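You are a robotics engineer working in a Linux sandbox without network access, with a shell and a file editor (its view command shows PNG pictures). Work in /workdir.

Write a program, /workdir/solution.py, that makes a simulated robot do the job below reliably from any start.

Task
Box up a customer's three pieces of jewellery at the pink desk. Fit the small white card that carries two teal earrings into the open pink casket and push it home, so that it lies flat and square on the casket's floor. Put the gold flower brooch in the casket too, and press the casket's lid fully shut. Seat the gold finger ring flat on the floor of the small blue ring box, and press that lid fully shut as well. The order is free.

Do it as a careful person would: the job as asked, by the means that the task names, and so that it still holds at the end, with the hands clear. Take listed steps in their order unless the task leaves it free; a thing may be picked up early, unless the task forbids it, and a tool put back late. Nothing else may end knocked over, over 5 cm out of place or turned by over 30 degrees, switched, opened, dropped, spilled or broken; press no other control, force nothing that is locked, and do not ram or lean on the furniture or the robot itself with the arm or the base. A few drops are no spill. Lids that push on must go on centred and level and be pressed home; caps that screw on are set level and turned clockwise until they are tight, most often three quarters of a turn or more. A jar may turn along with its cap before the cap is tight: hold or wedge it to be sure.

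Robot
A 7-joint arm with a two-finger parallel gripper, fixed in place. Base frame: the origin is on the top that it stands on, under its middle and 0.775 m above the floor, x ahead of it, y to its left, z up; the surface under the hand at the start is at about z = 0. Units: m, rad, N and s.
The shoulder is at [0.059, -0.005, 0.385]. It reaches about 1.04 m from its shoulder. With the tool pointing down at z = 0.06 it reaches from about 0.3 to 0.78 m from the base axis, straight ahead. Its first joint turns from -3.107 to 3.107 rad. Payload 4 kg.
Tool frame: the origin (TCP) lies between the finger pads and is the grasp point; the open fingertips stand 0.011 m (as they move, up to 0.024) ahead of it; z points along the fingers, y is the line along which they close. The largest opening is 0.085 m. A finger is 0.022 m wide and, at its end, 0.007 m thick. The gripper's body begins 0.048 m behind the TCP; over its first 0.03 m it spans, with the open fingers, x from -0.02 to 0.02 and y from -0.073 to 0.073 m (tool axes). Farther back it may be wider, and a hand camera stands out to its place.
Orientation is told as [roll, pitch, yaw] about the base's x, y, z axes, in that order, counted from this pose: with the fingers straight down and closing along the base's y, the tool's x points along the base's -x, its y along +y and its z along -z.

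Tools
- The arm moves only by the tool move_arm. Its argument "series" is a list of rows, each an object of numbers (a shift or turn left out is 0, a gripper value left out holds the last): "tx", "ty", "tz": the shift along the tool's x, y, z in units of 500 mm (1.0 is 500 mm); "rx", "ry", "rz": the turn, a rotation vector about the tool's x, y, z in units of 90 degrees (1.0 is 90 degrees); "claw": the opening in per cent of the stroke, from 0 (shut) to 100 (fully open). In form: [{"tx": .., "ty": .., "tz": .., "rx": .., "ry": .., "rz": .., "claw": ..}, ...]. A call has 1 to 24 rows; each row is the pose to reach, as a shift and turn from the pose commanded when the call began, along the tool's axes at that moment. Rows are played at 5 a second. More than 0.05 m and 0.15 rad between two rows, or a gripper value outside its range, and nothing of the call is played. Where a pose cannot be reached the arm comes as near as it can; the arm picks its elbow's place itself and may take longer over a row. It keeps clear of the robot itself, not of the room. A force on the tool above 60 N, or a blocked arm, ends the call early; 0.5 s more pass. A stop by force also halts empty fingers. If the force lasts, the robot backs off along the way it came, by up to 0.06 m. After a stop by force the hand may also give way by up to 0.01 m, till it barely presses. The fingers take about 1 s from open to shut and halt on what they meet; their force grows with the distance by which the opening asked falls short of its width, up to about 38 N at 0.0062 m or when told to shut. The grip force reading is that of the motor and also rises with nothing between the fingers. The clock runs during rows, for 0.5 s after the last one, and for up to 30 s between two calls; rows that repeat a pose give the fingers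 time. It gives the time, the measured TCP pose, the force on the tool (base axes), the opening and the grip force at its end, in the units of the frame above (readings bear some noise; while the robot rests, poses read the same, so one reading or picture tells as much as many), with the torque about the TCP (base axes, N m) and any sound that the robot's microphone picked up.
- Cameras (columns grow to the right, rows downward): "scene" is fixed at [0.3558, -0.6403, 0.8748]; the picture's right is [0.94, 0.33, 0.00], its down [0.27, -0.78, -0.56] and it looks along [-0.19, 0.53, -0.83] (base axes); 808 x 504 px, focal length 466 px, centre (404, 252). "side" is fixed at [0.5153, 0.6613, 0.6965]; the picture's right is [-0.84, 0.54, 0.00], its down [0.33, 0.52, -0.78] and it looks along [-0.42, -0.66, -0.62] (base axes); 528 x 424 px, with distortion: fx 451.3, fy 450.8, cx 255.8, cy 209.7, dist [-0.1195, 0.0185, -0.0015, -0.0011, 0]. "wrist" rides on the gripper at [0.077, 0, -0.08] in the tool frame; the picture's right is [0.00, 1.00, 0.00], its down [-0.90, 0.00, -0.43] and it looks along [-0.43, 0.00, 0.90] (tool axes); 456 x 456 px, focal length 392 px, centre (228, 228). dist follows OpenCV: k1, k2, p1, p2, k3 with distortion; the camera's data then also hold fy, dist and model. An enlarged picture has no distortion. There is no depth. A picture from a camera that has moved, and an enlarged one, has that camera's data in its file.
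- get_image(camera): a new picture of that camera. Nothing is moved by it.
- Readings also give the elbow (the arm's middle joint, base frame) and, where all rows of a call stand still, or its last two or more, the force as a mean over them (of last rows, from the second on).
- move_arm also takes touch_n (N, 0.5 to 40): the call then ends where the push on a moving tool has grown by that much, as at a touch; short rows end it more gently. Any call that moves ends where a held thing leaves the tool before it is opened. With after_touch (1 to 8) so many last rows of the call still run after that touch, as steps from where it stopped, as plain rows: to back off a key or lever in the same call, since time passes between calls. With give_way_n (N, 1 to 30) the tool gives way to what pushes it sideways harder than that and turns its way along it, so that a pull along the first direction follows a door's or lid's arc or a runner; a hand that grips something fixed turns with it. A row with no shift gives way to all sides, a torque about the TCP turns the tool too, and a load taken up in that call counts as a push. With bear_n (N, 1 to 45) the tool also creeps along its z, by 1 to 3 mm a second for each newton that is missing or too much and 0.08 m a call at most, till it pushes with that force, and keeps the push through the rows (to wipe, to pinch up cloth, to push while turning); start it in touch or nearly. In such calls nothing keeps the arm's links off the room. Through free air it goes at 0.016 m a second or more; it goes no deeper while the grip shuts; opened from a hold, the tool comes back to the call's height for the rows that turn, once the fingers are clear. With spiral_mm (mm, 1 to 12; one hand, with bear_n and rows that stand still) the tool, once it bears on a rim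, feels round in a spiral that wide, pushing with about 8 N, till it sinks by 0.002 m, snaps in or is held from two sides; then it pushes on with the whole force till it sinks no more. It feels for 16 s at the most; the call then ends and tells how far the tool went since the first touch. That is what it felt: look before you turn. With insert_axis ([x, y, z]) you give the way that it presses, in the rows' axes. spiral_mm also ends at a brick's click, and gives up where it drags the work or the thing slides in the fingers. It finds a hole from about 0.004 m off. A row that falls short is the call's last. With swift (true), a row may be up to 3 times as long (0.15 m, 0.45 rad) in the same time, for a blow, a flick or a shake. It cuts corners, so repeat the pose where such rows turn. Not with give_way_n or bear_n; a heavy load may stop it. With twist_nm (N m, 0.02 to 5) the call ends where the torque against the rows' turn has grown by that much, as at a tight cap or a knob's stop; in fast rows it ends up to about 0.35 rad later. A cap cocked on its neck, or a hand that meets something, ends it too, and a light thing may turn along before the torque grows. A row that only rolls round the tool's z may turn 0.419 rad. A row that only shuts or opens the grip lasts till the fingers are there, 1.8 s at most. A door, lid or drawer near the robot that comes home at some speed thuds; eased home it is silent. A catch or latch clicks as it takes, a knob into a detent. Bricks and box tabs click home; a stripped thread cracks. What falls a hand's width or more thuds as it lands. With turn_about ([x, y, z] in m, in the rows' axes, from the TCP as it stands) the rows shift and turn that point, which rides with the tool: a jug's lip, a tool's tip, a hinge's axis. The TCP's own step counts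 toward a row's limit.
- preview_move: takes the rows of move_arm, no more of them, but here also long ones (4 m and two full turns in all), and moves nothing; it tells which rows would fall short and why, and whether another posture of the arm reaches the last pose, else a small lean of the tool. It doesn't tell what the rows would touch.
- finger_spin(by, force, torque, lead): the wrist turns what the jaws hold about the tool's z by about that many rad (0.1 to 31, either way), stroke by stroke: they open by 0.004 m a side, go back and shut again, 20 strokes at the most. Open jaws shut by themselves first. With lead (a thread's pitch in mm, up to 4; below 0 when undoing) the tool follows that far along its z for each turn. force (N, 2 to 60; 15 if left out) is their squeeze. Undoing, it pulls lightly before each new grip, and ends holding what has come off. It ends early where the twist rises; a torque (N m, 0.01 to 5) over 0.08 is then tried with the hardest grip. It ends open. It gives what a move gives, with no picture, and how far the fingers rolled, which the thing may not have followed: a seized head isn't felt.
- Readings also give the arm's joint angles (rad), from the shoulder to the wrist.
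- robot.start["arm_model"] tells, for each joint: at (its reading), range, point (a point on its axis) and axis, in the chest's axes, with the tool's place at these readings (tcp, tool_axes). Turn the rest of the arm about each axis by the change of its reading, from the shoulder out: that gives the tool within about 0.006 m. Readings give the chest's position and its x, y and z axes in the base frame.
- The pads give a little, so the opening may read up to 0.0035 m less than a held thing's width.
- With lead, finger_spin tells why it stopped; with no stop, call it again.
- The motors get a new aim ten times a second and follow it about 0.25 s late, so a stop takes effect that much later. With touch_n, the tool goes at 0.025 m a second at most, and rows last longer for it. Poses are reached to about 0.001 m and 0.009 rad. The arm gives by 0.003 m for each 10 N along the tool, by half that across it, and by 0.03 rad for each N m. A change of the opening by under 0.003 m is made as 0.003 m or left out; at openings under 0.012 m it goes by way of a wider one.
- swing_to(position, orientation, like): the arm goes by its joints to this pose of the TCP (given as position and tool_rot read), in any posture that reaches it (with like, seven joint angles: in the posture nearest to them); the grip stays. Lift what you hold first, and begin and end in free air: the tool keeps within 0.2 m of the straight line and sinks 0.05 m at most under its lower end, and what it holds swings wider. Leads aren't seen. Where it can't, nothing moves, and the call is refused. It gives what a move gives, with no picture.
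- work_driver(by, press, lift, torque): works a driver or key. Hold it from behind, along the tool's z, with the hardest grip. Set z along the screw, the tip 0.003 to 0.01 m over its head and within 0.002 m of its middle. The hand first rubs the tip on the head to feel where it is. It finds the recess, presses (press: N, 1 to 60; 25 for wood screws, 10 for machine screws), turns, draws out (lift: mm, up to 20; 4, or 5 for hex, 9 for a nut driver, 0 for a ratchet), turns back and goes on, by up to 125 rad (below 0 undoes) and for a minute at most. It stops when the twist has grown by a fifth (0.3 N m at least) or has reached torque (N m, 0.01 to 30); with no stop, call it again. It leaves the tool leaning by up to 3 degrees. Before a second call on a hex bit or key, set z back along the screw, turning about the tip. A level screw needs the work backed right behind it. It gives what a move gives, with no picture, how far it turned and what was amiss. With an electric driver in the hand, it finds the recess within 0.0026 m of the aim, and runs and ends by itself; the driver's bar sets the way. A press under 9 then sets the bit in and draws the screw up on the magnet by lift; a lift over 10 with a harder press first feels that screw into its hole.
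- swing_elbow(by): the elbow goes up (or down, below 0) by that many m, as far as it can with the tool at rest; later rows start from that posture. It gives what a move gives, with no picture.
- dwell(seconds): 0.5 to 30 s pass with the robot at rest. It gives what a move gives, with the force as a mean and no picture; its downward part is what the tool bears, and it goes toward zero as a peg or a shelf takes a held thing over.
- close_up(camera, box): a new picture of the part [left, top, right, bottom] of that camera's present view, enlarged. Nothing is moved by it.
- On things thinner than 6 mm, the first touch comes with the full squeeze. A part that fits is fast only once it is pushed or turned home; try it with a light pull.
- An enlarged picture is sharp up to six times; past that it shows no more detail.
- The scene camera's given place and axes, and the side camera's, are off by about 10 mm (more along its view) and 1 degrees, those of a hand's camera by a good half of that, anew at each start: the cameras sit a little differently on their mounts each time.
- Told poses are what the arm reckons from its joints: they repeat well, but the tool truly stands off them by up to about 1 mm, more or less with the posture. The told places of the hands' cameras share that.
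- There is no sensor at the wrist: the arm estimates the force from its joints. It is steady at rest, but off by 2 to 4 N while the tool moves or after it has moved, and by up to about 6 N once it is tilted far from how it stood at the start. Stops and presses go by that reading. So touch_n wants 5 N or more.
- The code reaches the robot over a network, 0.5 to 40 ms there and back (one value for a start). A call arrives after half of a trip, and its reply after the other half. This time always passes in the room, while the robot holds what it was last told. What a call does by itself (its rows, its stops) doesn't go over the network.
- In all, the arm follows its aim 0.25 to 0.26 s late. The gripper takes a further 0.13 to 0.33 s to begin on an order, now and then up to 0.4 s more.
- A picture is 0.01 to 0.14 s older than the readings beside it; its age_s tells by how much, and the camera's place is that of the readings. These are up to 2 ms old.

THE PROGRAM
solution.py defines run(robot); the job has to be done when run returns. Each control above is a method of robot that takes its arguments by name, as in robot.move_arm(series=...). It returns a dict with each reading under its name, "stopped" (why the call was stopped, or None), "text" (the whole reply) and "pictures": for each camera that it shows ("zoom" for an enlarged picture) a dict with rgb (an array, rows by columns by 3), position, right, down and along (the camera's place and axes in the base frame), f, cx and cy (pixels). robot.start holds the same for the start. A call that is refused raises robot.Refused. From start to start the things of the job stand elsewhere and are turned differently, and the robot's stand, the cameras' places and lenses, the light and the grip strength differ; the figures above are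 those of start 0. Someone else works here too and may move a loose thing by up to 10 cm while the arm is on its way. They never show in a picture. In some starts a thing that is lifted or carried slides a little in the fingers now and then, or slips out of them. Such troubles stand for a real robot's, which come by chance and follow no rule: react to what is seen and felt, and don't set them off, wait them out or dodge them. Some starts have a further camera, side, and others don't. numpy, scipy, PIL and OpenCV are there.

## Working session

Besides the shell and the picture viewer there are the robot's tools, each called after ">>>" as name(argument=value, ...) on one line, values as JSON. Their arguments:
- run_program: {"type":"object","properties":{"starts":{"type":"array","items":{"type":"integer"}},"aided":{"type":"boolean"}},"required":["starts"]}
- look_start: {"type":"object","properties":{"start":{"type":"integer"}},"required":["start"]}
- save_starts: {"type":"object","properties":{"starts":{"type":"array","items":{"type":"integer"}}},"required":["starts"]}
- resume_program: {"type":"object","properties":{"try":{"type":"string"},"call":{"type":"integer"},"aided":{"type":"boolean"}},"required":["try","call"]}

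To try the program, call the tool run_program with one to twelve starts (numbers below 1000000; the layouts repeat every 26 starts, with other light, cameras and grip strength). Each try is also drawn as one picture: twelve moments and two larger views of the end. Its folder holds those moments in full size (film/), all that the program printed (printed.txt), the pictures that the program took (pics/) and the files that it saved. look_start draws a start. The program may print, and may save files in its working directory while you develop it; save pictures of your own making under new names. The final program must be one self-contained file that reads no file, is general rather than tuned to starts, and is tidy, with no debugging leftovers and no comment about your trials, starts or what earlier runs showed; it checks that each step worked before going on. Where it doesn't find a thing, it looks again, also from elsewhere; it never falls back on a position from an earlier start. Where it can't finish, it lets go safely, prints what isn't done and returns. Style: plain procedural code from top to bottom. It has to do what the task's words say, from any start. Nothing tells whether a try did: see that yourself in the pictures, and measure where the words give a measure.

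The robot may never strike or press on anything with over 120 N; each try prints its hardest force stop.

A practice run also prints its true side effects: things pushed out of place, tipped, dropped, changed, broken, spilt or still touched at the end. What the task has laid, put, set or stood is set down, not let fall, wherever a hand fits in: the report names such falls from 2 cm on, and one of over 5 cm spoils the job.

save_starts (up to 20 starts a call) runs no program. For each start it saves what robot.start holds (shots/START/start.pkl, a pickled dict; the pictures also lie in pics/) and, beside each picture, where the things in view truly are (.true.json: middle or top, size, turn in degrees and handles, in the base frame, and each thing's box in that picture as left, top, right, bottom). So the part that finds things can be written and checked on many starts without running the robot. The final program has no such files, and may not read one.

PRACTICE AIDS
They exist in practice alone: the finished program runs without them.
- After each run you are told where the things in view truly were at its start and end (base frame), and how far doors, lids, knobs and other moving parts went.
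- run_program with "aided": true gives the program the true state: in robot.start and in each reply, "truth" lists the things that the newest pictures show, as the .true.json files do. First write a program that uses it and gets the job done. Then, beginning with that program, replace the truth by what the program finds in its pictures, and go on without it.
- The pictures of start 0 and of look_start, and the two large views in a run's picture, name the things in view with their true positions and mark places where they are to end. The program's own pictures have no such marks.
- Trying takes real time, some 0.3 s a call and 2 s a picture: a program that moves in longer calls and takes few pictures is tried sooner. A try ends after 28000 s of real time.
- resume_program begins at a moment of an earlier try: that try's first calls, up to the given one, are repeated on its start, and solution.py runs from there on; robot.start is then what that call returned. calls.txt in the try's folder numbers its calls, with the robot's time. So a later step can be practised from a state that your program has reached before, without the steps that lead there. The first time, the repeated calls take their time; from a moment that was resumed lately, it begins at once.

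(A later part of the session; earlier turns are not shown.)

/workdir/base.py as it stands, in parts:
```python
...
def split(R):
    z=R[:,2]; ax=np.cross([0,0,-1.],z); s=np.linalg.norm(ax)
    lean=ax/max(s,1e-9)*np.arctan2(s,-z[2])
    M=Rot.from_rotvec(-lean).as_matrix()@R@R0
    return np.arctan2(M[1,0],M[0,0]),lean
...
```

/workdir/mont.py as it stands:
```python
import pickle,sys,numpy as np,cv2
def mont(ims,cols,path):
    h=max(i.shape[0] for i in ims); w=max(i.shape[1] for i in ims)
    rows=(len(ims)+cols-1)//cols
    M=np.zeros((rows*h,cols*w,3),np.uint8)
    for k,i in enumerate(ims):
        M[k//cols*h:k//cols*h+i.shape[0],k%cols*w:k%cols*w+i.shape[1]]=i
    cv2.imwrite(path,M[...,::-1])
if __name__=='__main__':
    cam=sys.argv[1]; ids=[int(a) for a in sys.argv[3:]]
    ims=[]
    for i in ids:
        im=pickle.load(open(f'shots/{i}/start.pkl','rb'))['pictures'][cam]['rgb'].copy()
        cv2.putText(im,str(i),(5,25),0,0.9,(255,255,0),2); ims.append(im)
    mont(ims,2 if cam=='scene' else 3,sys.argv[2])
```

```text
truly, at the end (base frame, m): drop earring card middle [0.288, -0.106, 0.029], turned 135.0 degrees; pink trinket casket top [0.282, -0.098, 0.024], turned -45.0 degrees; flower brooch middle [0.257, -0.073, 0.029], turned -156.0 degrees; pink trinket casket lid middle [0.282, -0.099, 0.057], turned to -0.0 degrees (shut 0.0, open 100.0); finger ring middle [0.402, -0.191, 0.015], turned -15.0 degrees; blue ring box top [0.403, -0.191, 0.012], turned -135.0 degrees; blue ring box lid middle [0.403, -0.191, 0.033], turned to -0.0 degrees (shut 0.0, open 100.0); trinket casket middle [0.282, -0.098, 0.02], turned -45.0 degrees; card terminal ok key middle [0.389, -0.031, 0.02], slid to -0.0 (shut 0.0, open 0.003); ring box middle [0.403,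 -0.191, 0.01], turned -135.0 degrees; card terminal middle [0.442, -0.046, 0.021], turned -127.0 degrees; marker cap middle [0.497, 0.114, 0.164], turned -135.0 degrees; owl picture tile middle [0.509, -0.306, 0.14], turned -138.0 degrees; size marker middle [0.411, 0.05, 0.009], turned -85.0 degrees; hand gel cap middle [0.569, -0.11, 0.097], turned -135.0 degrees; size marker middle [0.455, 0.026, 0.009], turned -115.0 degrees
truly, parts that move: pink trinket casket lid turns from 0 (shut) to 100 (open) degrees: 100 at the start, -0 to 100 on the way, -0 at the end; blue ring box lid turns from 0 (shut) to 100 (open) degrees: 100 at the start, -0 to 100 on the way, -0 at the end; card terminal ok key slides from 0 (shut) to 3 (open) mm: -0 at the start, -0 to -0 on the way, -0 at the end; cash register seven key slides from 0 (shut) to 3 (open) mm: -0 at the start, -0 to -0 on the way, -0 at the end; cash register four key slides from 0 (shut) to 3 (open) mm: -0 at the start, -0 to -0 on the way, -0 at the end; cash register eight key slides from 0 (shut) to 3 (open) mm: -0 at the start, -0 to -0 on the way, -0 at the end; cash register one key slides from 0 (shut) to 3 (open) mm: -0 at the start, -0 to -0 on the way, -0 at the end; cash register two key slides from 0 (shut) to 3 (open) mm: -0 at the start, -0 to -0 on the way, -0 at the end
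pack: the fingers closed to 0 mm, which is not the brooch
All three pieces are packed and both lids are shut.

start 610: the program ran to its end; ended at 299 s after 219 calls; force stops 0; side effects: none; picture: runs/051_start610/film.png
truly, at the start (base frame, m): drop earring card middle [0.248, -0.257, 0.005], turned -175.0 degrees; pink trinket casket top [0.283, -0.099, 0.024], turned -45.0 degrees; flower brooch middle [0.152, 0.151, 0.005], turned -36.0 degrees; pink trinket casket lid middle [0.327, -0.055, 0.078], turned to 100.0 degrees (shut 0.0, open 100.0); finger ring middle [0.175, -0.233, 0.003], turned -131.0 degrees; blue ring box top [0.403, -0.191, 0.012], turned -135.0 degrees; blue ring box lid middle [0.431, -0.219, 0.043], turned to 100.0 degrees (shut 0.0, open 100.0); church picture tile middle [0.431, -0.384, 0.14], turned -133.0 degrees; owl picture tile middle [0.509, -0.306, 0.14], turned -138.0 degrees; cash register seven key middle [0.53, -0.403, 0.155], slid to -0.0 (shut 0.0, open 0.003); cash register four key middle [0.5, -0.433, 0.142], slid to -0.0 (shut 0.0, open 0.003); cash register one key middle [0.47, -0.463, 0.129], slid to -0.0 (shut 0.0, open 0.003); lace box lid middle [0.492, -0.306, 0.082], turned -133.0 degrees; cash register eight key middle [0.559, -0.433, 0.155], slid to -0.0 (shut 0.0, open 0.003); rose picture tile middle [0.586, -0.229, 0.14], turned -127.0 degrees; cash register two key middle [0.5, -0.492, 0.129], slid to -0.0 (shut 0.0, open 0.003)
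truly, at the end (base frame, m): drop earring card middle [0.292, -0.108, 0.029], turned 135.0 degrees; pink trinket casket top [0.283, -0.099, 0.024], turned -45.0 degrees; flower brooch middle [0.256, -0.075, 0.029], turned -155.0 degrees; pink trinket casket lid middle [0.283, -0.099, 0.057], turned to -0.0 degrees (shut 0.0, open 100.0); finger ring middle [0.404, -0.19, 0.015], turned -179.0 degrees; blue ring box top [0.403, -0.19, 0.012], turned -135.0 degrees; blue ring box lid middle [0.403, -0.19, 0.033], turned to -0.0 degrees (shut 0.0, open 100.0); trinket casket middle [0.283, -0.099, 0.02], turned -45.0 degrees; card terminal ok key middle [0.389, -0.031, 0.02], slid to -0.0 (shut 0.0, open 0.003); ring box middle [0.403, -0.19, 0.01], turned -135.0 degrees; card terminal middle [0.442, -0.046, 0.021], turned -127.0 degrees; marker cap middle [0.497, 0.114, 0.164], turned -135.0 degrees; owl picture tile middle [0.509, -0.306, 0.14], turned -138.0 degrees; size marker middle [0.411, 0.05, 0.009], turned -85.0 degrees; hand gel cap middle [0.569, -0.11, 0.097], turned -135.0 degrees; size marker middle [0.455, 0.026, 0.009], turned -115.0 degrees
truly, parts that move: pink trinket casket lid turns from 0 (shut) to 100 (open) degrees: 100 at the start, -0 to 100 on the way, -0 at the end; blue ring box lid turns from 0 (shut) to 100 (open) degrees: 100 at the start, -0 to 100 on the way, -0 at the end; cash register seven key slides from 0 (shut) to 3 (open) mm: -0 at the start, -0 to -0 on the way, -0 at the end; cash register four key slides from 0 (shut) to 3 (open) mm: -0 at the start, -0 to -0 on the way, -0 at the end; cash register one key slides from 0 (shut) to 3 (open) mm: -0 at the start, -0 to -0 on the way, -0 at the end; cash register eight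 key slides from 0 (shut) to 3 (open) mm: -0 at the start, -0 to -0 on the way, -0 at the end; cash register two key slides from 0 (shut) to 3 (open) mm: -0 at the start, -0 to -0 on the way, -0 at the end; card terminal ok key slides from 0 (shut) to 3 (open) mm: -0 at the start, -0 to -0 on the way, -0 at the end
pack: the fingers closed to 0 mm, which is not the ring
All three pieces are packed and both lids are shut.

start 611: the program ran to its end; ended at 303 s after 218 calls; force stops 0; side effects: none; picture: runs/051_start611/film.png
truly, at the start (base frame, m): drop earring card middle [0.326, -0.309, 0.005], turned 139.0 degrees; pink trinket casket top [0.283, -0.099, 0.024], turned -45.0 degrees; flower brooch middle [0.177, -0.025, 0.005], turned -177.0 degrees; pink trinket casket lid middle [0.327, -0.055, 0.078], turned to 100.0 degrees (shut 0.0, open 100.0); finger ring middle [0.156, -0.223, 0.003], turned 115.0 degrees; blue ring box top [0.403, -0.191, 0.012], turned -135.0 degrees; blue ring box lid middle [0.431, -0.219, 0.043], turned to 100.0 degrees (shut 0.0, open 100.0); marker cap middle [0.497, 0.114, 0.164], turned -135.0 degrees; wire bead necklace middle [0.643, -0.03, 0.163], turned 155.0 degrees; wire bead necklace middle [0.7, -0.026, 0.181], turned 65.0 degrees; pompom pen middle [0.508, 0.153, 0.103], turned -135.0 degrees; wire bead necklace middle [0.709, -0.006, 0.181], turned 65.0 degrees; wire bead necklace middle [0.676, -0.077, 0.172], turned -115.0 degrees; wire bead necklace middle [0.667, -0.097, 0.163], turned -115.0 degrees; hand gel cap middle [0.569, -0.11, 0.097], turned -135.0 degrees; pencil middle [0.527, 0.124, 0.079], turned -135.0 degrees
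truly, at the end (base frame, m): drop earring card middle [0.291, -0.108, 0.029], turned 135.0 degrees; pink trinket casket top [0.283, -0.099, 0.024], turned -45.0 degrees; flower brooch middle [0.257, -0.077, 0.029], turned 22.0 degrees; pink trinket casket lid middle [0.283, -0.099, 0.057], turned to -0.0 degrees (shut 0.0, open 100.0); finger ring middle [0.402, -0.19, 0.015], turned -135.0 degrees; blue ring box top [0.403, -0.191, 0.012], turned -135.0 degrees; blue ring box lid middle [0.403, -0.191, 0.033], turned to -0.0 degrees (shut 0.0, open 100.0); trinket casket middle [0.283, -0.099, 0.02], turned -45.0 degrees; card terminal ok key middle [0.389, -0.031, 0.02], slid to -0.0 (shut 0.0, open 0.003); ring box middle [0.403, -0.191, 0.01], turned -135.0 degrees; card terminal middle [0.442, -0.046, 0.021], turned -127.0 degrees; marker cap middle [0.497, 0.114, 0.164], turned -135.0 degrees; owl picture tile middle [0.509, -0.306, 0.14], turned -138.0 degrees; size marker middle [0.411, 0.05, 0.009], turned -85.0 degrees; hand gel cap middle [0.569, -0.11, 0.097], turned -135.0 degrees; size marker middle [0.455, 0.026, 0.009], turned -115.0 degrees
truly, parts that move: pink trinket casket lid turns from 0 (shut) to 100 (open) degrees: 100 at the start, -0 to 100 on the way, -0 at the end; blue ring box lid turns from 0 (shut) to 100 (open) degrees: 100 at the start, -0 to 100 on the way, -0 at the end; card terminal ok key slides from 0 (shut) to 3 (open) mm: -0 at the start, -0 to -0 on the way, -0 at the end; cash register seven key slides from 0 (shut) to 3 (open) mm: -0 at the start, -0 to -0 on the way, -0 at the end; cash register four key slides from 0 (shut) to 3 (open) mm: -0 at the start, -0 to -0 on the way, -0 at the end; cash register eight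 key slides from 0 (shut) to 3 (open) mm: -0 at the start, -0 to -0 on the way, -0 at the end; cash register one key slides from 0 (shut) to 3 (open) mm: -0 at the start, -0 to -0 on the way, -0 at the end; cash register two key slides from 0 (shut) to 3 (open) mm: -0 at the start, -0 to -0 on the way, -0 at the end
pack: the card slipped out of the fingers
All three pieces are packed and both lids are shut.
```

View /workdir/runs/051_start611/film.png

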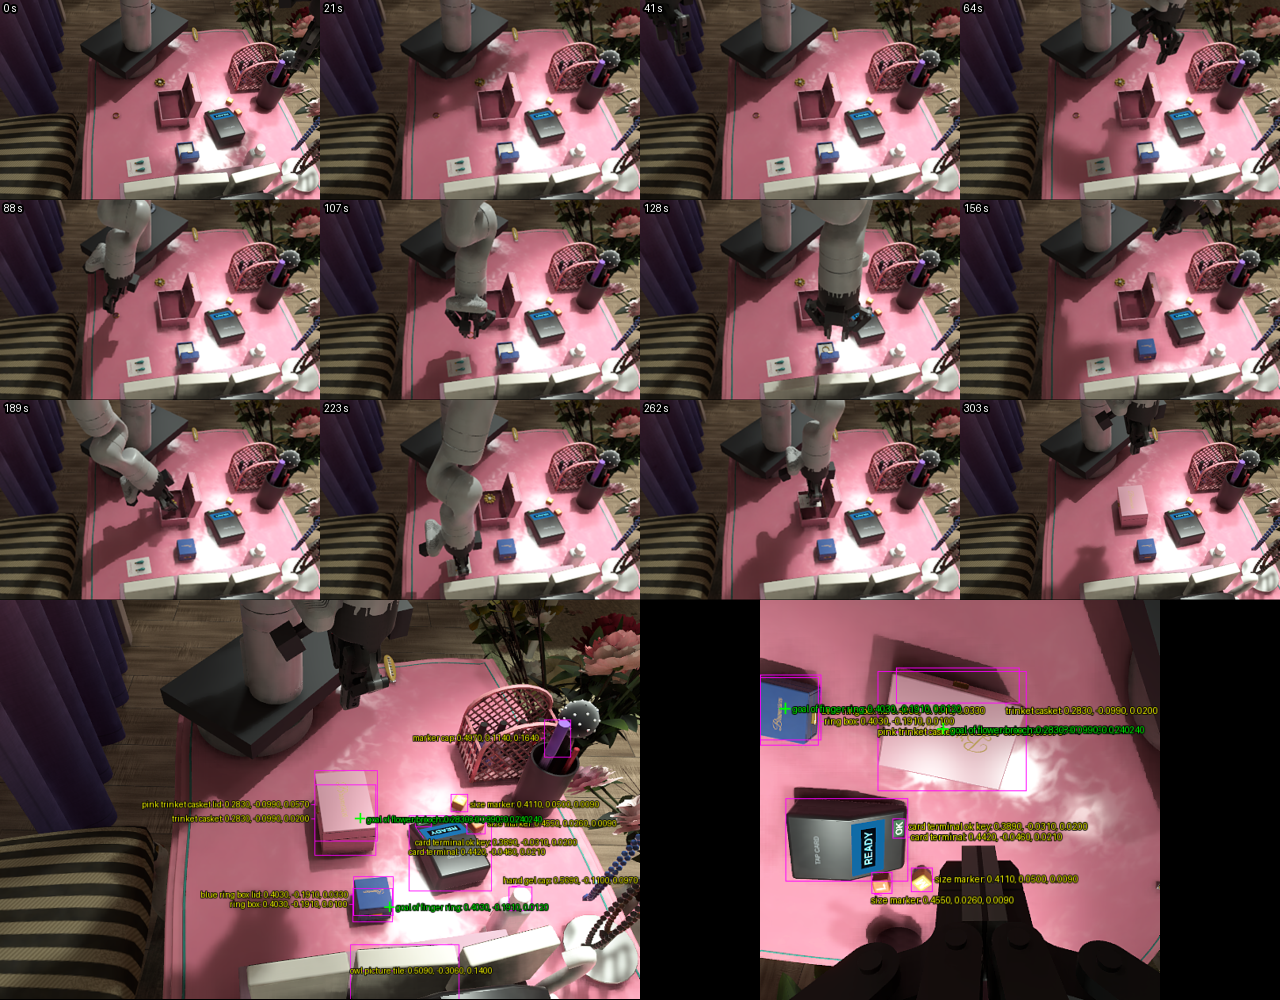

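View /workdir/runs/051_start603/film.png

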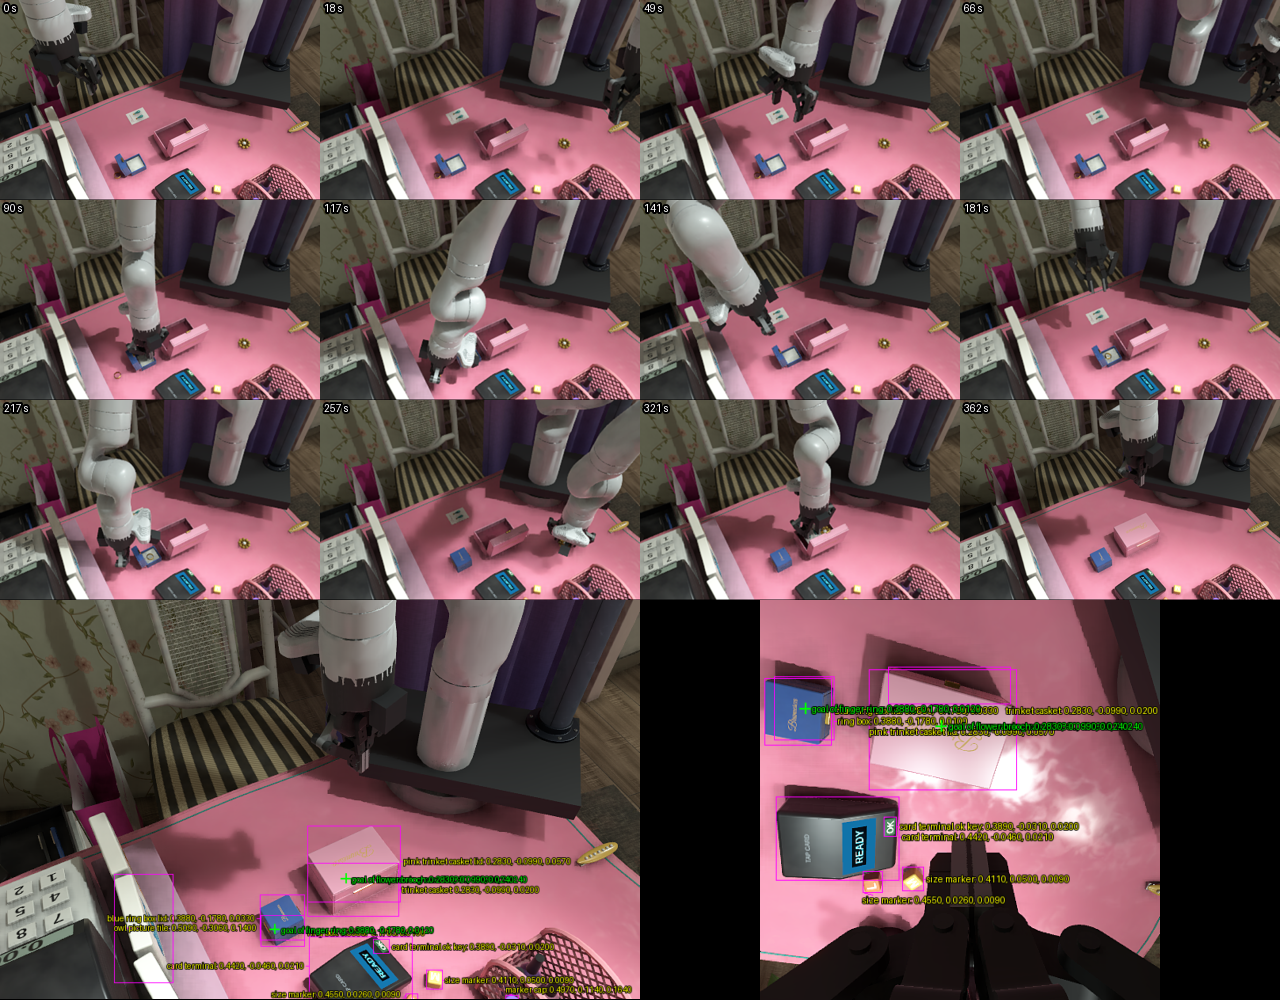

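```bash
cd /workdir && cat pv.py && for s in 601 608 609 610 611; do echo == $s; ls runs/051_start$s/pics/*.png | wc -l; cat runs/051_start$s/printed.txt; done; head -c 1500 runs/051_start608/calls.txt
```

```text
import sys,numpy as np,cv2,glob
from mont import mont
# pv.py cols size run_start:from-to[:kind]
cols,size=int(sys.argv[1]),int(sys.argv[2]); ims=[]
for a in sys.argv[3:]:
    r,cs,*k=a.split(':'); lo,hi=map(int,cs.split('-'))
    for f in sorted(glob.glob('runs/'+r+'/pics/*.png')):
        n=f.split('/')[-1][:-4]
        if lo<=int(n[:3])<=hi and (not k or k[0] in n):
            im=cv2.resize(cv2.imread(f)[...,::-1],(size,size),interpolation=cv2.INTER_AREA).copy()
            cv2.putText(im,r[-3:]+':'+n,(4,16),0,0.5,(255,255,0),1); ims.append(im)
mont(ims,cols,'v/a.png'); print(len(ims))
== 601
51
pack: the ring slipped out of the fingers
All three pieces are packed and both lids are shut.
== 608
54
pack: the fingers met something over the brooch
All three pieces are packed and both lids are shut.
== 609
54
pack: the fingers closed to 0 mm, which is not the brooch
All three pieces are packed and both lids are shut.
== 610
55
pack: the fingers closed to 0 mm, which is not the ring
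All three pieces are packed and both lids are shut.
== 611
52
pack: the card slipped out of the fingers
All three pieces are packed and both lids are shut.
1 1.3 s move_arm
2 2.4 s move_arm
3 6.7 s move_arm
4 6.7 s get_image
5 8.1 s move_arm
6 8.1 s get_image
7 10.4 s move_arm
8 10.4 s get_image
9 11.8 s move_arm
10 11.8 s get_image
11 13.7 s move_arm
12 13.7 s get_image
13 15.1 s move_arm
14 15.9 s move_arm
15 16.6 s move_arm
16 16.6 s get_image
17 18.9 s move_arm
18 19.6 s move_arm
19 20.3 s move_arm
20 20.4 s get_image
21 22.2 s move_arm
22 23.1 s move_arm
23 23.8 s move_arm
24 23.8 s get_image
25 25.7 s move_arm
26 25.7 s get_image
27 28.1 s move_arm
28 29.4 s swing_elbow
29 29.4 s get_image
30 34.8 s move_arm
31 37.9 s move_arm
32 37.9 s get_image
33 39.9 s move_arm
34 40.6 s move_arm
35 40.7 s get_image
36 48.0 s move_arm
37 48.8 s move_arm
38 48.8 s get_image
39 48.9 s close_up
40 54.8 s move_arm
41 54.8 s get_image
42 55.0 s close_up
43 58.2 s move_arm
44 58.2 s get_image
45 58.3 s close_up
46 62.1 s move_arm
47 62.9 s move_arm
48 62.9 s get_image
49 63.0 s close_up
50 68.1 s move_arm
51 72.6 s move_arm
52 73.7 s move_arm
53 73.7 s get_image
54 73.8 s close_up
55 74.6 s preview_move
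56 77.7 s move_arm
57 80.0 s move_arm
58 81.6 s move_arm
59 81.6 s close_up
60 82.5 s move_arm
61 85.4 s move_arm
62 88.5 s move_arm
63 89.3 s move_arm
64 90.6 s move_arm
65 92.0 s move_arm
66 92.0 s preview_move
67 93.8 s move_arm
68 95.2 s move_arm
69 95.2 s get_image
70 95.2 s close_up
71 96.0 s move_arm
72 97.9 s move_arm
73 100.6 s move_arm
74 101.7 s dwell
75 103.2 s move_arm
76 104.3 s dwell
77 106.1 s move_arm
78 108.4 s move_arm
79 1
```

```bash
cd /workdir && ls runs/051_start611/pics/*.png | xargs -n1 basename | tr '\n' ' '; echo; ls runs/051_start600/pics/*.png | xargs -n1 basename | tr '\n' ' '; python3 - <<'E'
import glob,cv2
from mont import mont
ims=[]
for s in range(600,612):
    z=sorted(glob.glob(f'runs/051_start{s}/pics/*zoom.png'))
    for f in z[-4:-2]:
        im=cv2.resize(cv2.imread(f)[...,::-1],(250,250),interpolation=cv2.INTER_AREA).copy()
        cv2.putText(im,f'{s}:'+f.split('/')[-1][:3],(4,16),0,0.5,(255,255,0),1); ims.append(im)
mont(ims,6,'v/a.png')
E
```

```text
000_scene.png 000_side.png 000_wrist.png 009_wrist.png 011_wrist.png 016_wrist.png 018_wrist.png 020_wrist.png 023_wrist.png 026_wrist.png 030_wrist.png 033_wrist.png 038_wrist.png 040_wrist.png 044_wrist.png 048_wrist.png 051_wrist.png 055_wrist.png 056_zoom.png 060_wrist.png 061_zoom.png 064_wrist.png 065_zoom.png 068_wrist.png 069_zoom.png 072_wrist.png 073_zoom.png 079_zoom.png 095_wrist.png 096_zoom.png 107_zoom.png 108_zoom.png 117_zoom.png 132_zoom.png 148_zoom.png 156_zoom.png 157_zoom.png 164_zoom.png 165_zoom.png 171_zoom.png 172_zoom.png 179_zoom.png 196_wrist.png 197_zoom.png 199_wrist.png 200_zoom.png 206_zoom.png 220_wrist.png 221_zoom.png 233_zoom.png 234_zoom.png 241_zoom.png 
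000_scene.png 000_side.png 000_wrist.png 006_wrist.png 010_wrist.png 015_wrist.png 017_wrist.png 023_wrist.png 025_wrist.png 030_wrist.png 033_wrist.png 036_wrist.png 039_wrist.png 044_wrist.png 049_wrist.png 050_zoom.png 055_wrist.png 056_zoom.png 059_wrist.png 060_zoom.png 065_wrist.png 066_zoom.png 070_wrist.png 071_zoom.png 079_zoom.png 093_wrist.png 094_zoom.png 105_zoom.png 106_zoom.png 116_zoom.png 131_zoom.png 148_zoom.png 156_zoom.png 157_zoom.png 163_zoom.png 164_zoom.png 171_zoom.png 172_zoom.png 180_zoom.png 194_wrist.png 195_zoom.png 208_zoom.png 209_zoom.png 218_zoom.png 
```

View /workdir/v/a.png

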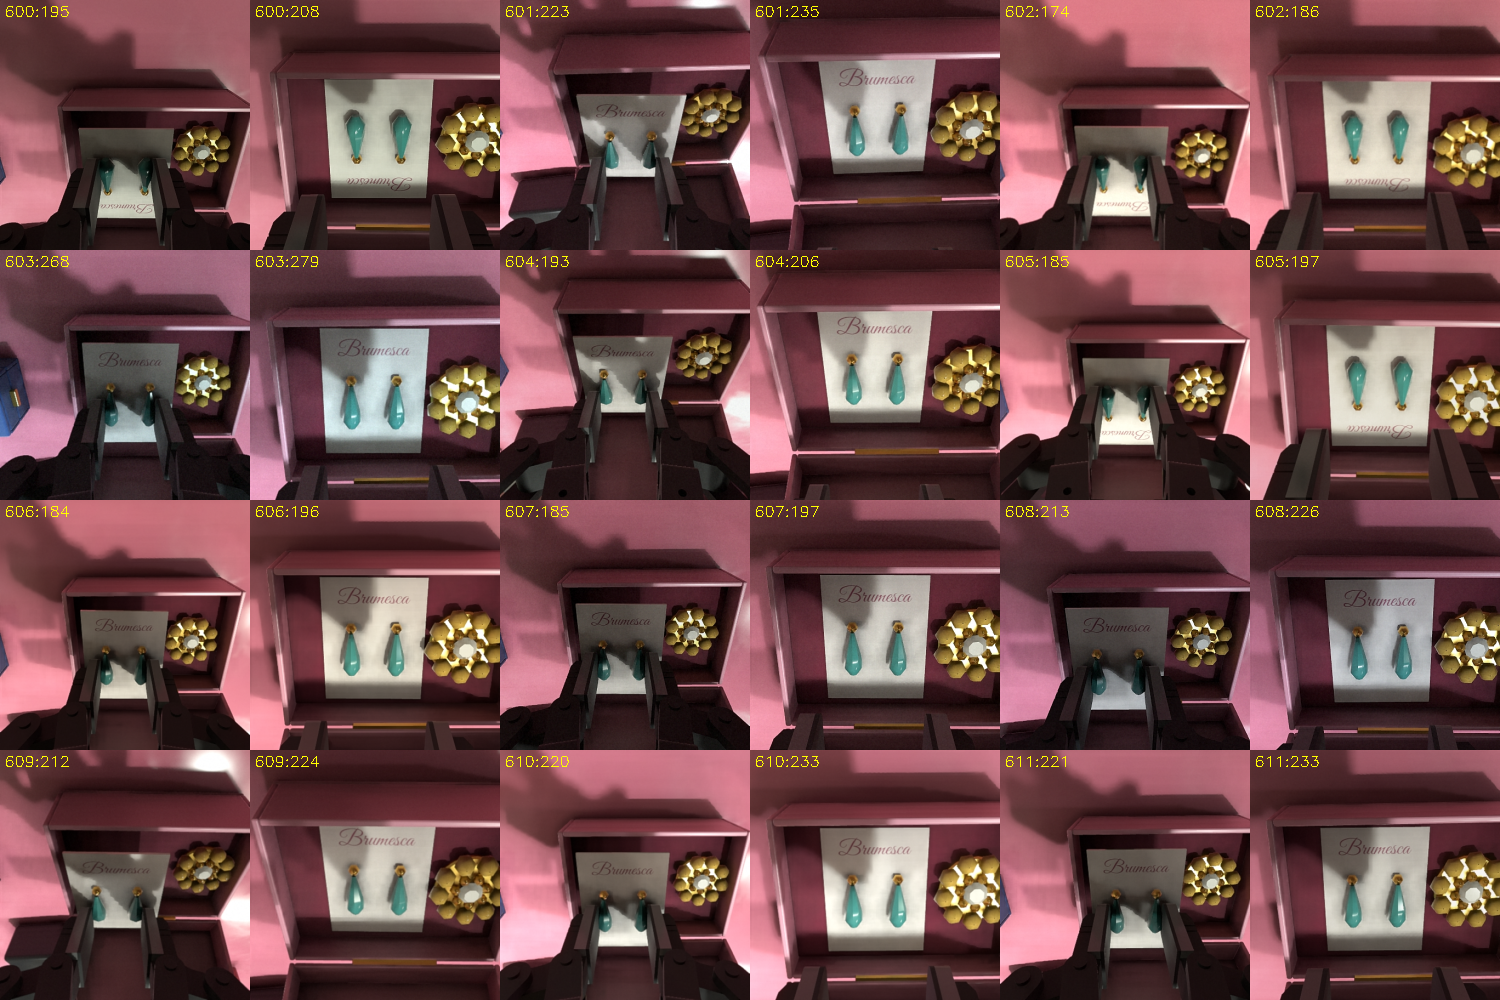

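```bash
cd /workdir && sed -n 1,420p solution.py
```

```text
"""Box up a ring, a brooch and an earring card, and shut the two boxes.

The wrist camera surveys the desk, is calibrated on the gripper's own fingers, and finds the
pieces, the boxes and the free space. Every grasp and every placing is then planned clear of the
surroundings, aimed with a fresh close look, made by touch and checked afterwards.

Lengths are in metres and angles in radians. A pose on the desk is (x, y, direction).
"""
from contextlib import suppress
from types import SimpleNamespace as Record

import cv2
import numpy as np
from scipy import ndimage
from scipy.optimize import least_squares
from scipy.spatial import KDTree
from scipy.spatial.transform import Rotation

# The robot and its stand.
ARM_AXIS = np.array([0.06, 0.0])
SHOULDER_HEIGHT = 0.385
WRIST_BACK, WRIST_NEAREST, WRIST_REACH = 0.3095, 0.247, 0.70
MAX_AZIMUTH = np.radians(99)
MAX_TWIST = 2.7
STROKE = 0.085
PAD_HALF, PAD_THICK = 0.011, 0.0063
POLE = np.array([-0.066, 0.186])
STAND = [((0.010, 0.0555, 0.0875), (0.107, 0.175, 0.0175)),
         ((0.0, 0.0, 0.035), (0.10, 0.10, 0.035)),
         ((*ARM_AXIS, 0.3), (0.046, 0.046, 0.2)),
         ((*POLE, 0.5), (0.028, 0.028, 0.4))]
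LENS = np.array([0.077, 0.0, -0.0798])
LENS_AXES = np.array([[0.0, 1.0, 0.0], [-0.9029, 0.0, -0.4298], [-0.4298, 0.0, 0.9029]]).T
FINGERS_DOWN = np.diag([-1.0, 1.0, -1.0])
UP = np.array([0.0, 0.0, 1.0])
HOVER, LIFT = 0.065, 0.03

# The boxes: x points from the middle to the hinge; half is the outer half size.
WALL = 0.003
LID_OPEN = np.radians(100)
BOXES = {
    'ring box': Record(half=np.array([0.024, 0.024]), floor=0.012, rim=0.020, lid=0.018),
    'casket': Record(half=np.array([0.040, 0.0575]), floor=0.024, rim=0.040, lid=0.0215),
}

# The pieces: x runs along the card towards its lettering. The pads come down at the opening, close
# at the gap over the desk, take the piece at hold on its x and stand grip apart; push (N) sends it home.
PIECES = {
    'ring': Record(box='ring box', half=np.array([0.012, 0.012]), height=0.006, round=True, colour='gold',
                   opening=0.036, gap=0.0008, hold=0.0, grip=0.022, push=8),
    'brooch': Record(box='casket', half=np.array([0.020, 0.020]), height=0.010, round=True, colour='gold',
                     opening=0.054, gap=0.0012, hold=0.0, grip=0.038, push=0),
    'card': Record(box='casket', half=np.array([0.0325, 0.025]), height=0.009, round=False, colour='dull teal',
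                   opening=0.044, gap=0.0022, hold=-0.007, grip=0.030, push=15),
}

# The work.
PITCHES = np.radians(np.arange(-35, 36, 5))  # how the hand may lean to take a piece
LEANS = np.radians(np.arange(-15, 16, 5))    # how it may lean to push something
RELEASE = 0.004                              # how much the fingers open to let go
BOX_PLAY = 0.005                             # how much wider than a piece they may be inside a box
CARD_SHIFT, CARD_HOME = 0.019, 0.0115        # where the card goes in and ends up, from the casket's middle
RING_PLAY = 0.005                            # how far off its box's middle the ring can't lean on a wall
BOX_SLIDE = 0.033                            # how far the ring box is slid if its lid is over the ring
LID_PUSHES = (18, 30)                        # N
STUCK_AFTER = (3, 5)                         # after so many failures a piece is first drawn elsewhere

# The desk's brightness, redness and blueness in plain light, and the map of what stands on it.
DESK_TINT = np.array([4.75, 0.53, 0.12])
CELL, MAP_HALF, MAP_TOP = 0.004, 0.8, 0.24
MAP_SIZE = round(2 * MAP_HALF / CELL)
MAP_RADII = CELL * np.arange(6)
EDGE_BAND = 0.048
MAX_VIEWS = 40

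# The score from which a thing counts as seen, and from which a sighting is worth a closer look.
SEEN, LIKELY = 0.65, 0.35


class Trouble(Exception):
    """A step did not go as it should have."""


class Missing(Trouble):
    """A thing was looked for and not found."""


class FellShort(Trouble):
    """The arm did not get to where it was sent, or has no way of getting there."""


# ---------------------------------------------------------------------------------- geometry

def wrap(angle):
    return (angle + np.pi) % (2 * np.pi) - np.pi


def ramp(value, low, high):
    return np.clip((value - low) / (high - low), 0, 1)


def turn(axis, angle):
    """Rotation matrices about one axis, for one angle or an array of them."""
    angle = np.asarray(angle, float)
    vectors = angle.reshape(-1, 1) * np.eye(3)['xyz'.index(axis)]
    return Rotation.from_rotvec(vectors).as_matrix().reshape(angle.shape + (3, 3))


def placed(points, pose):
    """Points of a thing in the base frame, for one pose or an array of poses."""
    pose = np.asarray(pose)
    return points @ turn('z', -pose[..., 2]) + (pose * [1, 1, 0])[..., None, :]


def lattice(*axes):
    return np.stack(np.meshgrid(*axes, indexing='ij'), -1).reshape(-1, len(axes))


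def circle(radius, z, count=16, first=0.0, last=2 * np.pi):
    angles = np.linspace(first, last, count, endpoint=False)
    return np.c_[radius * np.cos(angles), radius * np.sin(angles), np.full(count, z)]


def side(half, z, index, count=8, share=0.8):
    """Points along one side of a level rectangle: 0 is the +x side, then anticlockwise."""
    along = np.linspace(-share, share, count)
    x, y = [(1, along), (along, 1), (-1, along), (along, -1)][index]
    return np.stack(np.broadcast_arrays(x * half[0], y * half[1], z), -1)


def fingertip(opening):
    """How far the fingertips stand ahead of the TCP at this opening."""
    return np.sqrt(0.0575 ** 2 - (0.037 - (0.0853 - opening) / 2) ** 2) - 0.033


def lid_frame(box, angle):
    """The hinge and the lid's axes in the frame of its box; the shut lid lies along -x."""
    return np.array([box.half[0], 0, box.rim + 0.001]), turn('y', angle)


def relative(pose, frame):
    """The place of a pose in the frame of another."""
    return (pose[..., :2] - frame[:2]) @ turn('z', frame[2])[:2, :2]


def inside(job, box, pose, margin=0.0):
    return (abs(relative(pose, job.poses[box])) < BOXES[box].half - WALL - margin).all(-1)


def open_boxes(job):
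    return [box for box in BOXES if box in job.poses and job.lids[box] > 0]


def rim_of(name):
    """Points round a piece, in its own frame."""
    piece = PIECES[name]
    return circle(piece.half[0], 0, 12) if piece.round else lattice(*[[-1, 0, 1]] * 2, [0]) * [*piece.half, 0]


def level_under(job, name, pose):
    """The level of a piece at this pose: the desk, the floor of a box or, if it juts over a wall, near the rim."""
    for box in open_boxes(job):
        if inside(job, box, pose, -0.008):
            juts = not inside(job, box, placed(rim_of(name), pose), -0.008).all()
            return BOXES[box].floor + 0.75 * juts * (BOXES[box].rim - BOXES[box].floor)
    return 0.0


def cuts_into_box(job, name, pose):
    """Whether a piece that seems to lie on the desk would reach through a box's wall, and so must lean on it."""
    return any(inside(job, box, placed(rim_of(name), pose), 0.003).any() for box in BOXES if box in job.poses)


def box_solids(name, pose, lid_angle):
    """The walls and the lid of a box, each as (centre, axes, half size)."""
    box = BOXES[name]
    (x, y), z = box.half, box.rim / 2
    hinge, lid_axes = lid_frame(box, lid_angle)
    parts = [((sign * (x - WALL / 2), 0, z), np.eye(3), (WALL / 2, y, z)) for sign in (-1, 1)]
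    parts += [((0, sign * (y - WALL / 2), z), np.eye(3), (x, WALL / 2, z)) for sign in (-1, 1)]
    parts.append((hinge + lid_axes @ [-x, 0, box.lid / 2], lid_axes, (x + 0.001, y, box.lid / 2)))
    return [(placed(np.array([centre]), pose)[0], turn('z', pose[2]) @ axes, np.array(half))
            for centre, axes, half in parts]


def solids(job, without=None):
    """The stand and the boxes that have been found."""
    found = [(np.array(centre), np.eye(3), np.array(half)) for centre, half in STAND]
    for name in BOXES:
        if name in job.poses and name != without:
            found += box_solids(name, job.poses[name], job.lids[name])
    return found


def hidden(points, eye, blocks):
    """Whether one of the blocks stands between the eye and each point."""
    covered = np.zeros(np.broadcast(points, eye).shape[:-1], bool)
    for centre, axes, half in blocks:
        start = (eye - centre) @ axes
        way = (points - eye) @ axes + 1e-12
        near, far = (-half - start) / way, (half - start) / way
        enter, leave = np.minimum(near, far).max(-1), np.maximum(near, far).min(-1)
        covered = covered | ((enter < leave) & (leave > 0) & (enter < 0.99))
    return covered


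# ------------------------------------------------------------------------------------ seeing

def mounted(view, fix):
    """Put a view's camera in its place on the tool, shifted and turned as the calibration has it."""
    view.eye = view.tcp + view.tool @ (LENS + fix[:3])
    view.axes = view.tool @ Rotation.from_rotvec(fix[3:]).as_matrix() @ LENS_AXES
    return view


def make_view(job, picture):
    """A wrist picture with its camera's data, its colour cast, and the blocks that hide parts of it."""
    view = Record(rgb=np.array(picture['rgb'], np.uint8), cast=job.cast, blocks=hand_blocks(job), peaks={},
                  tcp=job.tcp, tool=job.tool, focal=picture['f'], centre=np.array([picture['cx'], picture['cy']]) - 0.5)
    return mounted(view, job.fix)


def shades_of(view):
    """Each pixel's brightness, redness and blueness on a logarithmic scale, without the cast."""
    red, green, blue = np.log(cv2.GaussianBlur(view.rgb.astype(np.float32), (0, 0), 0.7) + 6).transpose(2, 0, 1)
    return np.dstack([green, red - green, blue - green]) - view.cast


def colours_of(view):
    """How much each pixel is of each colour."""
    light, red, blue = np.ascontiguousarray(shades_of(view).transpose(2, 0, 1))
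    gold = ramp(-blue, 0.05, 0.45) * ramp(red, -0.1, 0.05)
    return {
        'gold': gold,
        'wine or gold': np.maximum(ramp(red, 0.45, 0.65) * ramp(blue, -0.1, 0.0), gold),
        'teal': ramp(-red, 0.1, 0.5) * ramp(blue, 0.35, 0.15),
        'dull teal': ramp(-red, -0.05, 0.1) * ramp(blue, 0.35, 0.15),
        'blue': ramp(blue, 0.1, 0.3) * ramp(red, 0.1, -0.1),
        'pale': ramp(abs(red), 0.35, 0.2) * ramp(abs(blue + 0.05), 0.45, 0.25),
        'light': light,
        'warm': -blue,
        'brass': -blue - 0.5 * light,
    }


def colour_cast(views):
    """How far the light and the camera put the desk, the commonest pink thing, off its own tint."""
    pixels = np.vstack([np.dstack([shades_of(view) + view.cast, view.rgb[..., 0]])[::4, ::4].reshape(-1, 4)
                        for view in views])
    pink = pixels[(pixels[:, 1] > 0.1) & (pixels[:, 2] > -0.1) & (pixels[:, 3] > 80) & (pixels[:, 3] < 245)]
    if len(pink) < 100:
        return np.zeros(3, np.float32)
    desk = pink[pink[:, 1] > np.percentile(pink[:, 1], 75) - 0.17]
    return (np.median(desk[:, :3], 0) - DESK_TINT).astype(np.float32)


def project(view, points):
    local = (points - view.eye) @ view.axes
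    return local[..., :2] / np.maximum(local[..., 2:], 1e-3) * view.focal + view.centre


def in_picture(view, points, border=2):
    pixels = project(view, points)
    return ((pixels > border) & (pixels < np.array(view.rgb.shape[1::-1]) - 1 - border)).all(-1)


def sample(image, pixels):
    pixels = pixels.astype(np.float32)
    return cv2.remap(image, pixels[..., 0], pixels[..., 1], cv2.INTER_LINEAR)


def from_above(view, image, corner, cell, size, z):
    """The image laid on the level z, as a square array indexed by x and y from the corner."""
    plane = np.array([[0, cell, corner[0]], [cell, 0, corner[1]], [0, 0, z]])
    plane[:, 2] -= view.eye
    camera = np.array([[view.focal, 0, view.centre[0]], [0, view.focal, view.centre[1]], [0, 0, 1]])
    warp = camera @ view.axes.T @ plane
    laid = cv2.warpPerspective(image, warp, (size, size), flags=cv2.INTER_LINEAR | cv2.WARP_INVERSE_MAP)
    steps = np.arange(size, dtype=np.float32)
    return laid * (warp[2, 0] * steps + warp[2, 1] * steps[:, None] + warp[2, 2] > 0)


def calibrate(views, opening):
    """The wrist camera's shift and turn on its mount, from the fingers' outline on the desk."""
    redness = np.max([view.rgb[..., 0] * np.exp(-view.cast[1]) - view.rgb[..., 1] for view in views], 0)
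    desk = cv2.GaussianBlur(redness, (0, 0), 0.7) > 0.55 * np.median(redness)
    distance = ndimage.distance_transform_edt(desk) - ndimage.distance_transform_edt(~desk)
    distance = cv2.GaussianBlur(distance - 0.5 * np.sign(distance), (0, 0), 1.0)
    inner, tip = opening / 2, fingertip(opening)
    outline = np.vstack([
        lattice([PAD_HALF], inner + np.linspace(0.001, 0.005, 6), [tip - 0.0039]),
        lattice(np.linspace(-0.004, 0.004, 6), [inner], [tip]),
        lattice([-PAD_HALF], [inner], tip - np.linspace(0.007, 0.022, 8)),
        lattice([PAD_HALF], [inner + PAD_THICK], tip - np.linspace(0.0045, 0.0065, 2))])
    outline = np.vstack([outline, outline * [1, -1, 1]])
    lens = Record(tcp=np.zeros(3), tool=np.eye(3), focal=views[0].focal, centre=views[0].centre)

    def misfit(fix):
        off = ndimage.map_coordinates(distance, project(mounted(lens, fix), outline).T[::-1], order=1, mode='nearest')
        return np.r_[off / 1.5, fix[:3] @ LENS_AXES / [0.004, 0.004, 0.008], fix[3:] / 0.006]

    fix = np.zeros(6)
    for scale in (10, 3, 1):
        fix = least_squares(misfit, fix, loss='soft_l1', f_scale=scale, x_scale=0.001).x
    if np.mean(misfit(fix) ** 2) > 0.8:
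        raise Trouble('the fingers did not stand out against the desk')
    return fix


def marks(name):
    """What a thing looks like: tests, each a colour, a constant and weighted sets of points.

    A test comes to about 1 on the thing and to 0 or less elsewhere.
    """
    arcs = [(k * np.pi / 3, (k + 1) * np.pi / 3) for k in range(6)]
    if name == 'ring':
        band, hole, outside = (circle(radius, 0.004) for radius in (0.0095, 0.003, 0.014))
        tests = [('brass', 0, (2.6, circle(0.0095, 0.004, 4, *arc)), (-1.3, circle(0.014, 0.004, 4, *arc)),
                  (-1.3, circle(0.004, 0.004, 4, *arc))) for arc in arcs]
        tests += [('warm', 0, (6, band), (-6, outside)), ('warm', 1.2, (6, outside), (-6, hole)),
                  ('light', 1.1, (2.5, outside), (-2.5, hole)), ('gold', 1.2, (-1.5, outside))]
        return tests + [('gold', 1.5, (5, outside), (-5, np.roll(outside, k, 0)[[0, 1, 8, 9]])) for k in (0, 2, 4, 6)]
    if name == 'brooch':
        tests = [('gold', 0, (1.1, circle(0.0165, 0.005, 6, *arc)), (-1.1, circle(0.023, 0.005, 6, *arc)))
                 for arc in arcs]
        return tests + [('gold', 0, (1.2, circle(0.010, 0.007)))]
    if name == 'card':
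        drops = [lattice(np.linspace(-0.013, 0.001, 5), [y], [0.005]) for y in (-0.0107, 0.0107)]
        studs = lattice([0.0105], [-0.0107, 0.0107], [0.003])
        tests = [('teal', 0, (1.1, drop), (-1.1, drop + [0, y, 0])) for drop in drops for y in (-0.009, 0.009)]
        tests.append(('gold', 0, (1.7, studs), (-1.7, studs - [0.03, 0, 0])))
        return tests + [('pale', 0, (1.0, side(PIECES[name].half - 0.004, 0.001, k))) for k in range(4)]
    box = BOXES[name]
    hinge, lid_axes = lid_frame(box, LID_OPEN - np.linspace(0, 0.01 / box.half[0] / 2, 5))
    clasp = hinge + np.vstack([lid_axes @ [-2 * box.half[0] - 0.002, y, 0.003] for y in (-0.003, 0.003)])
    beside = np.vstack([clasp + [0, y, 0] for y in (-0.018, 0.018)])
    tests = [('gold', 0, (4.5, clasp), (-4.5, beside))]
    for k in (1, 2, 3):
        rim = side(box.half - WALL / 2, box.rim, k)
        if name == 'ring box':
            tests.append(('blue', 0, (1.3, rim), (-1.3, side(box.half + 0.012, box.rim, k))))
        else:
            within, lining = (side(box.half - steps * WALL, box.rim, k) for steps in (3, 6))
            tests += [('light', 0, (1.6, rim), (-1.6, within)), ('wine or gold', 0, (1.1, lining))]
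    if name == 'ring box':
        lining = lattice([-0.013, -0.004], [-0.013, 0, 0.013], [box.floor])
        return tests + [('pale', 0, (1.0, lining)), ('blue', 0, (1.6, beside))]
    front = hinge + lattice([-2 * box.half[0]], np.linspace(-0.045, 0.045, 10), [0.012]) @ lid_axes[1].T
    return tests + [('wine or gold', 1.4, (-2.5, front))]


def scan(view, name, centre, reach, base=0.0, cell=0.002):
    """The poses within reach of the centre that best fit a thing's marks, as (score, pose), best first."""
    tests, colours = marks(name), colours_of(view)
    border = int(0.085 / cell)
    count = 2 * int(reach / cell) + 1
    corner = np.asarray(centre[:2]) - cell * (count // 2 + border)
    blur = max(0.3, 0.4 * cell * view.focal / (view.eye[2] - base))
    layers = {}

    def mean(colour, points, direction):
        key = colour, points[0, 2]
        if key not in layers:
            image = cv2.GaussianBlur(colours[colour], (0, 0), blur)
            layers[key] = from_above(view, image, corner, cell, count + 2 * border, base + key[1])
        shifts = np.round(placed(points, (0, 0, direction))[:, :2] / cell).astype(int) + border
        return sum(layers[key][i:i + count, j:j + count] for i, j in shifts) / len(shifts)

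    scores, directions = np.zeros((2, count, count))
    is_round = name in PIECES and PIECES[name].round
    for direction in [0.0] if is_round else np.radians(np.arange(0, 360, 5)):
        total = 0
        for colour, constant, *terms in tests:
            value = constant + sum(weight * mean(colour, points, direction) for weight, points in terms)
            total = total + 1 / np.maximum(value, 0.03)
        directions[len(tests) / total > scores] = direction
        scores = np.maximum(scores, len(tests) / total)
    whole = from_above(view, np.ones_like(colours['pale']), corner + cell * border, cell, count, base)
    scores *= ndimage.minimum_filter(whole, int(0.03 / cell), mode='nearest') > 0.9
    peaks = []
    for _ in range(3):
        index = np.unravel_index(scores.argmax(), scores.shape)
        peaks.append((scores[index], np.r_[corner + cell * (border + np.array(index)), directions[index]]))
        cv2.circle(scores, (int(index[1]), int(index[0])), int(0.03 / cell), 0, -1)
    return peaks


def outline(name):
    """Points on a thing's level edges and the outward direction at each."""
    box = BOXES.get(name)
    if name == 'card':
        rectangles = [(PIECES[name].half, 0.001)]
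    elif name == 'ring box':
        rectangles = [(box.half, box.rim), (box.half, 0.0)]
    else:
        rectangles = [(box.half, box.rim), (box.half - WALL, box.rim), (box.half - WALL, box.floor)]
    # Little of the ring box shows beside the fingers, so its points stand closer.
    count = 32 if name == 'ring box' else 14
    points = [side(half, z, k, count, 1 - 0.004 / max(half)) for half, z in rectangles for k in range(4)]
    normals = [np.tile(circle(1, 0, 4)[k], (count, 1)) for _ in rectangles for k in range(4)]
    return np.vstack(points), np.vstack(normals)


def fit_edges(view, name, pose, blocks, base=0.0, spread=(0.002, 0.002, 0.04)):
    """Settle a pose on the edges that can be seen, with some play in size; also gives their crispness (0 to 1)."""
    points, normals = outline(name)
    points = points + [0, 0, base]
    seen = np.ones(len(points), bool)
    image = shades_of(view) if name == 'casket' else colours_of(view)['pale' if name == 'card' else 'blue']
    if name == 'ring box':
        # Its silhouette is the foot of the walls that face the camera and the rim of the others.
        facing = ((view.eye - placed(points, pose)) * placed(normals, pose * [0, 0, 1])).sum(1) > 0
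        seen = facing == (points[:, 2] == 0)
    if name in BOXES:
        seen &= (normals[:, 0] < 0.5) | (points[:, 2] == BOXES[name].floor)
    for shift in (-0.0005, 0.0005):
        where = placed(points + [0, 0, 0.0008] + shift * normals, pose)
        seen &= in_picture(view, where, 12) & ~hidden(where, view.eye, blocks)
    if seen.sum() < 14:
        return pose, 0.0
```

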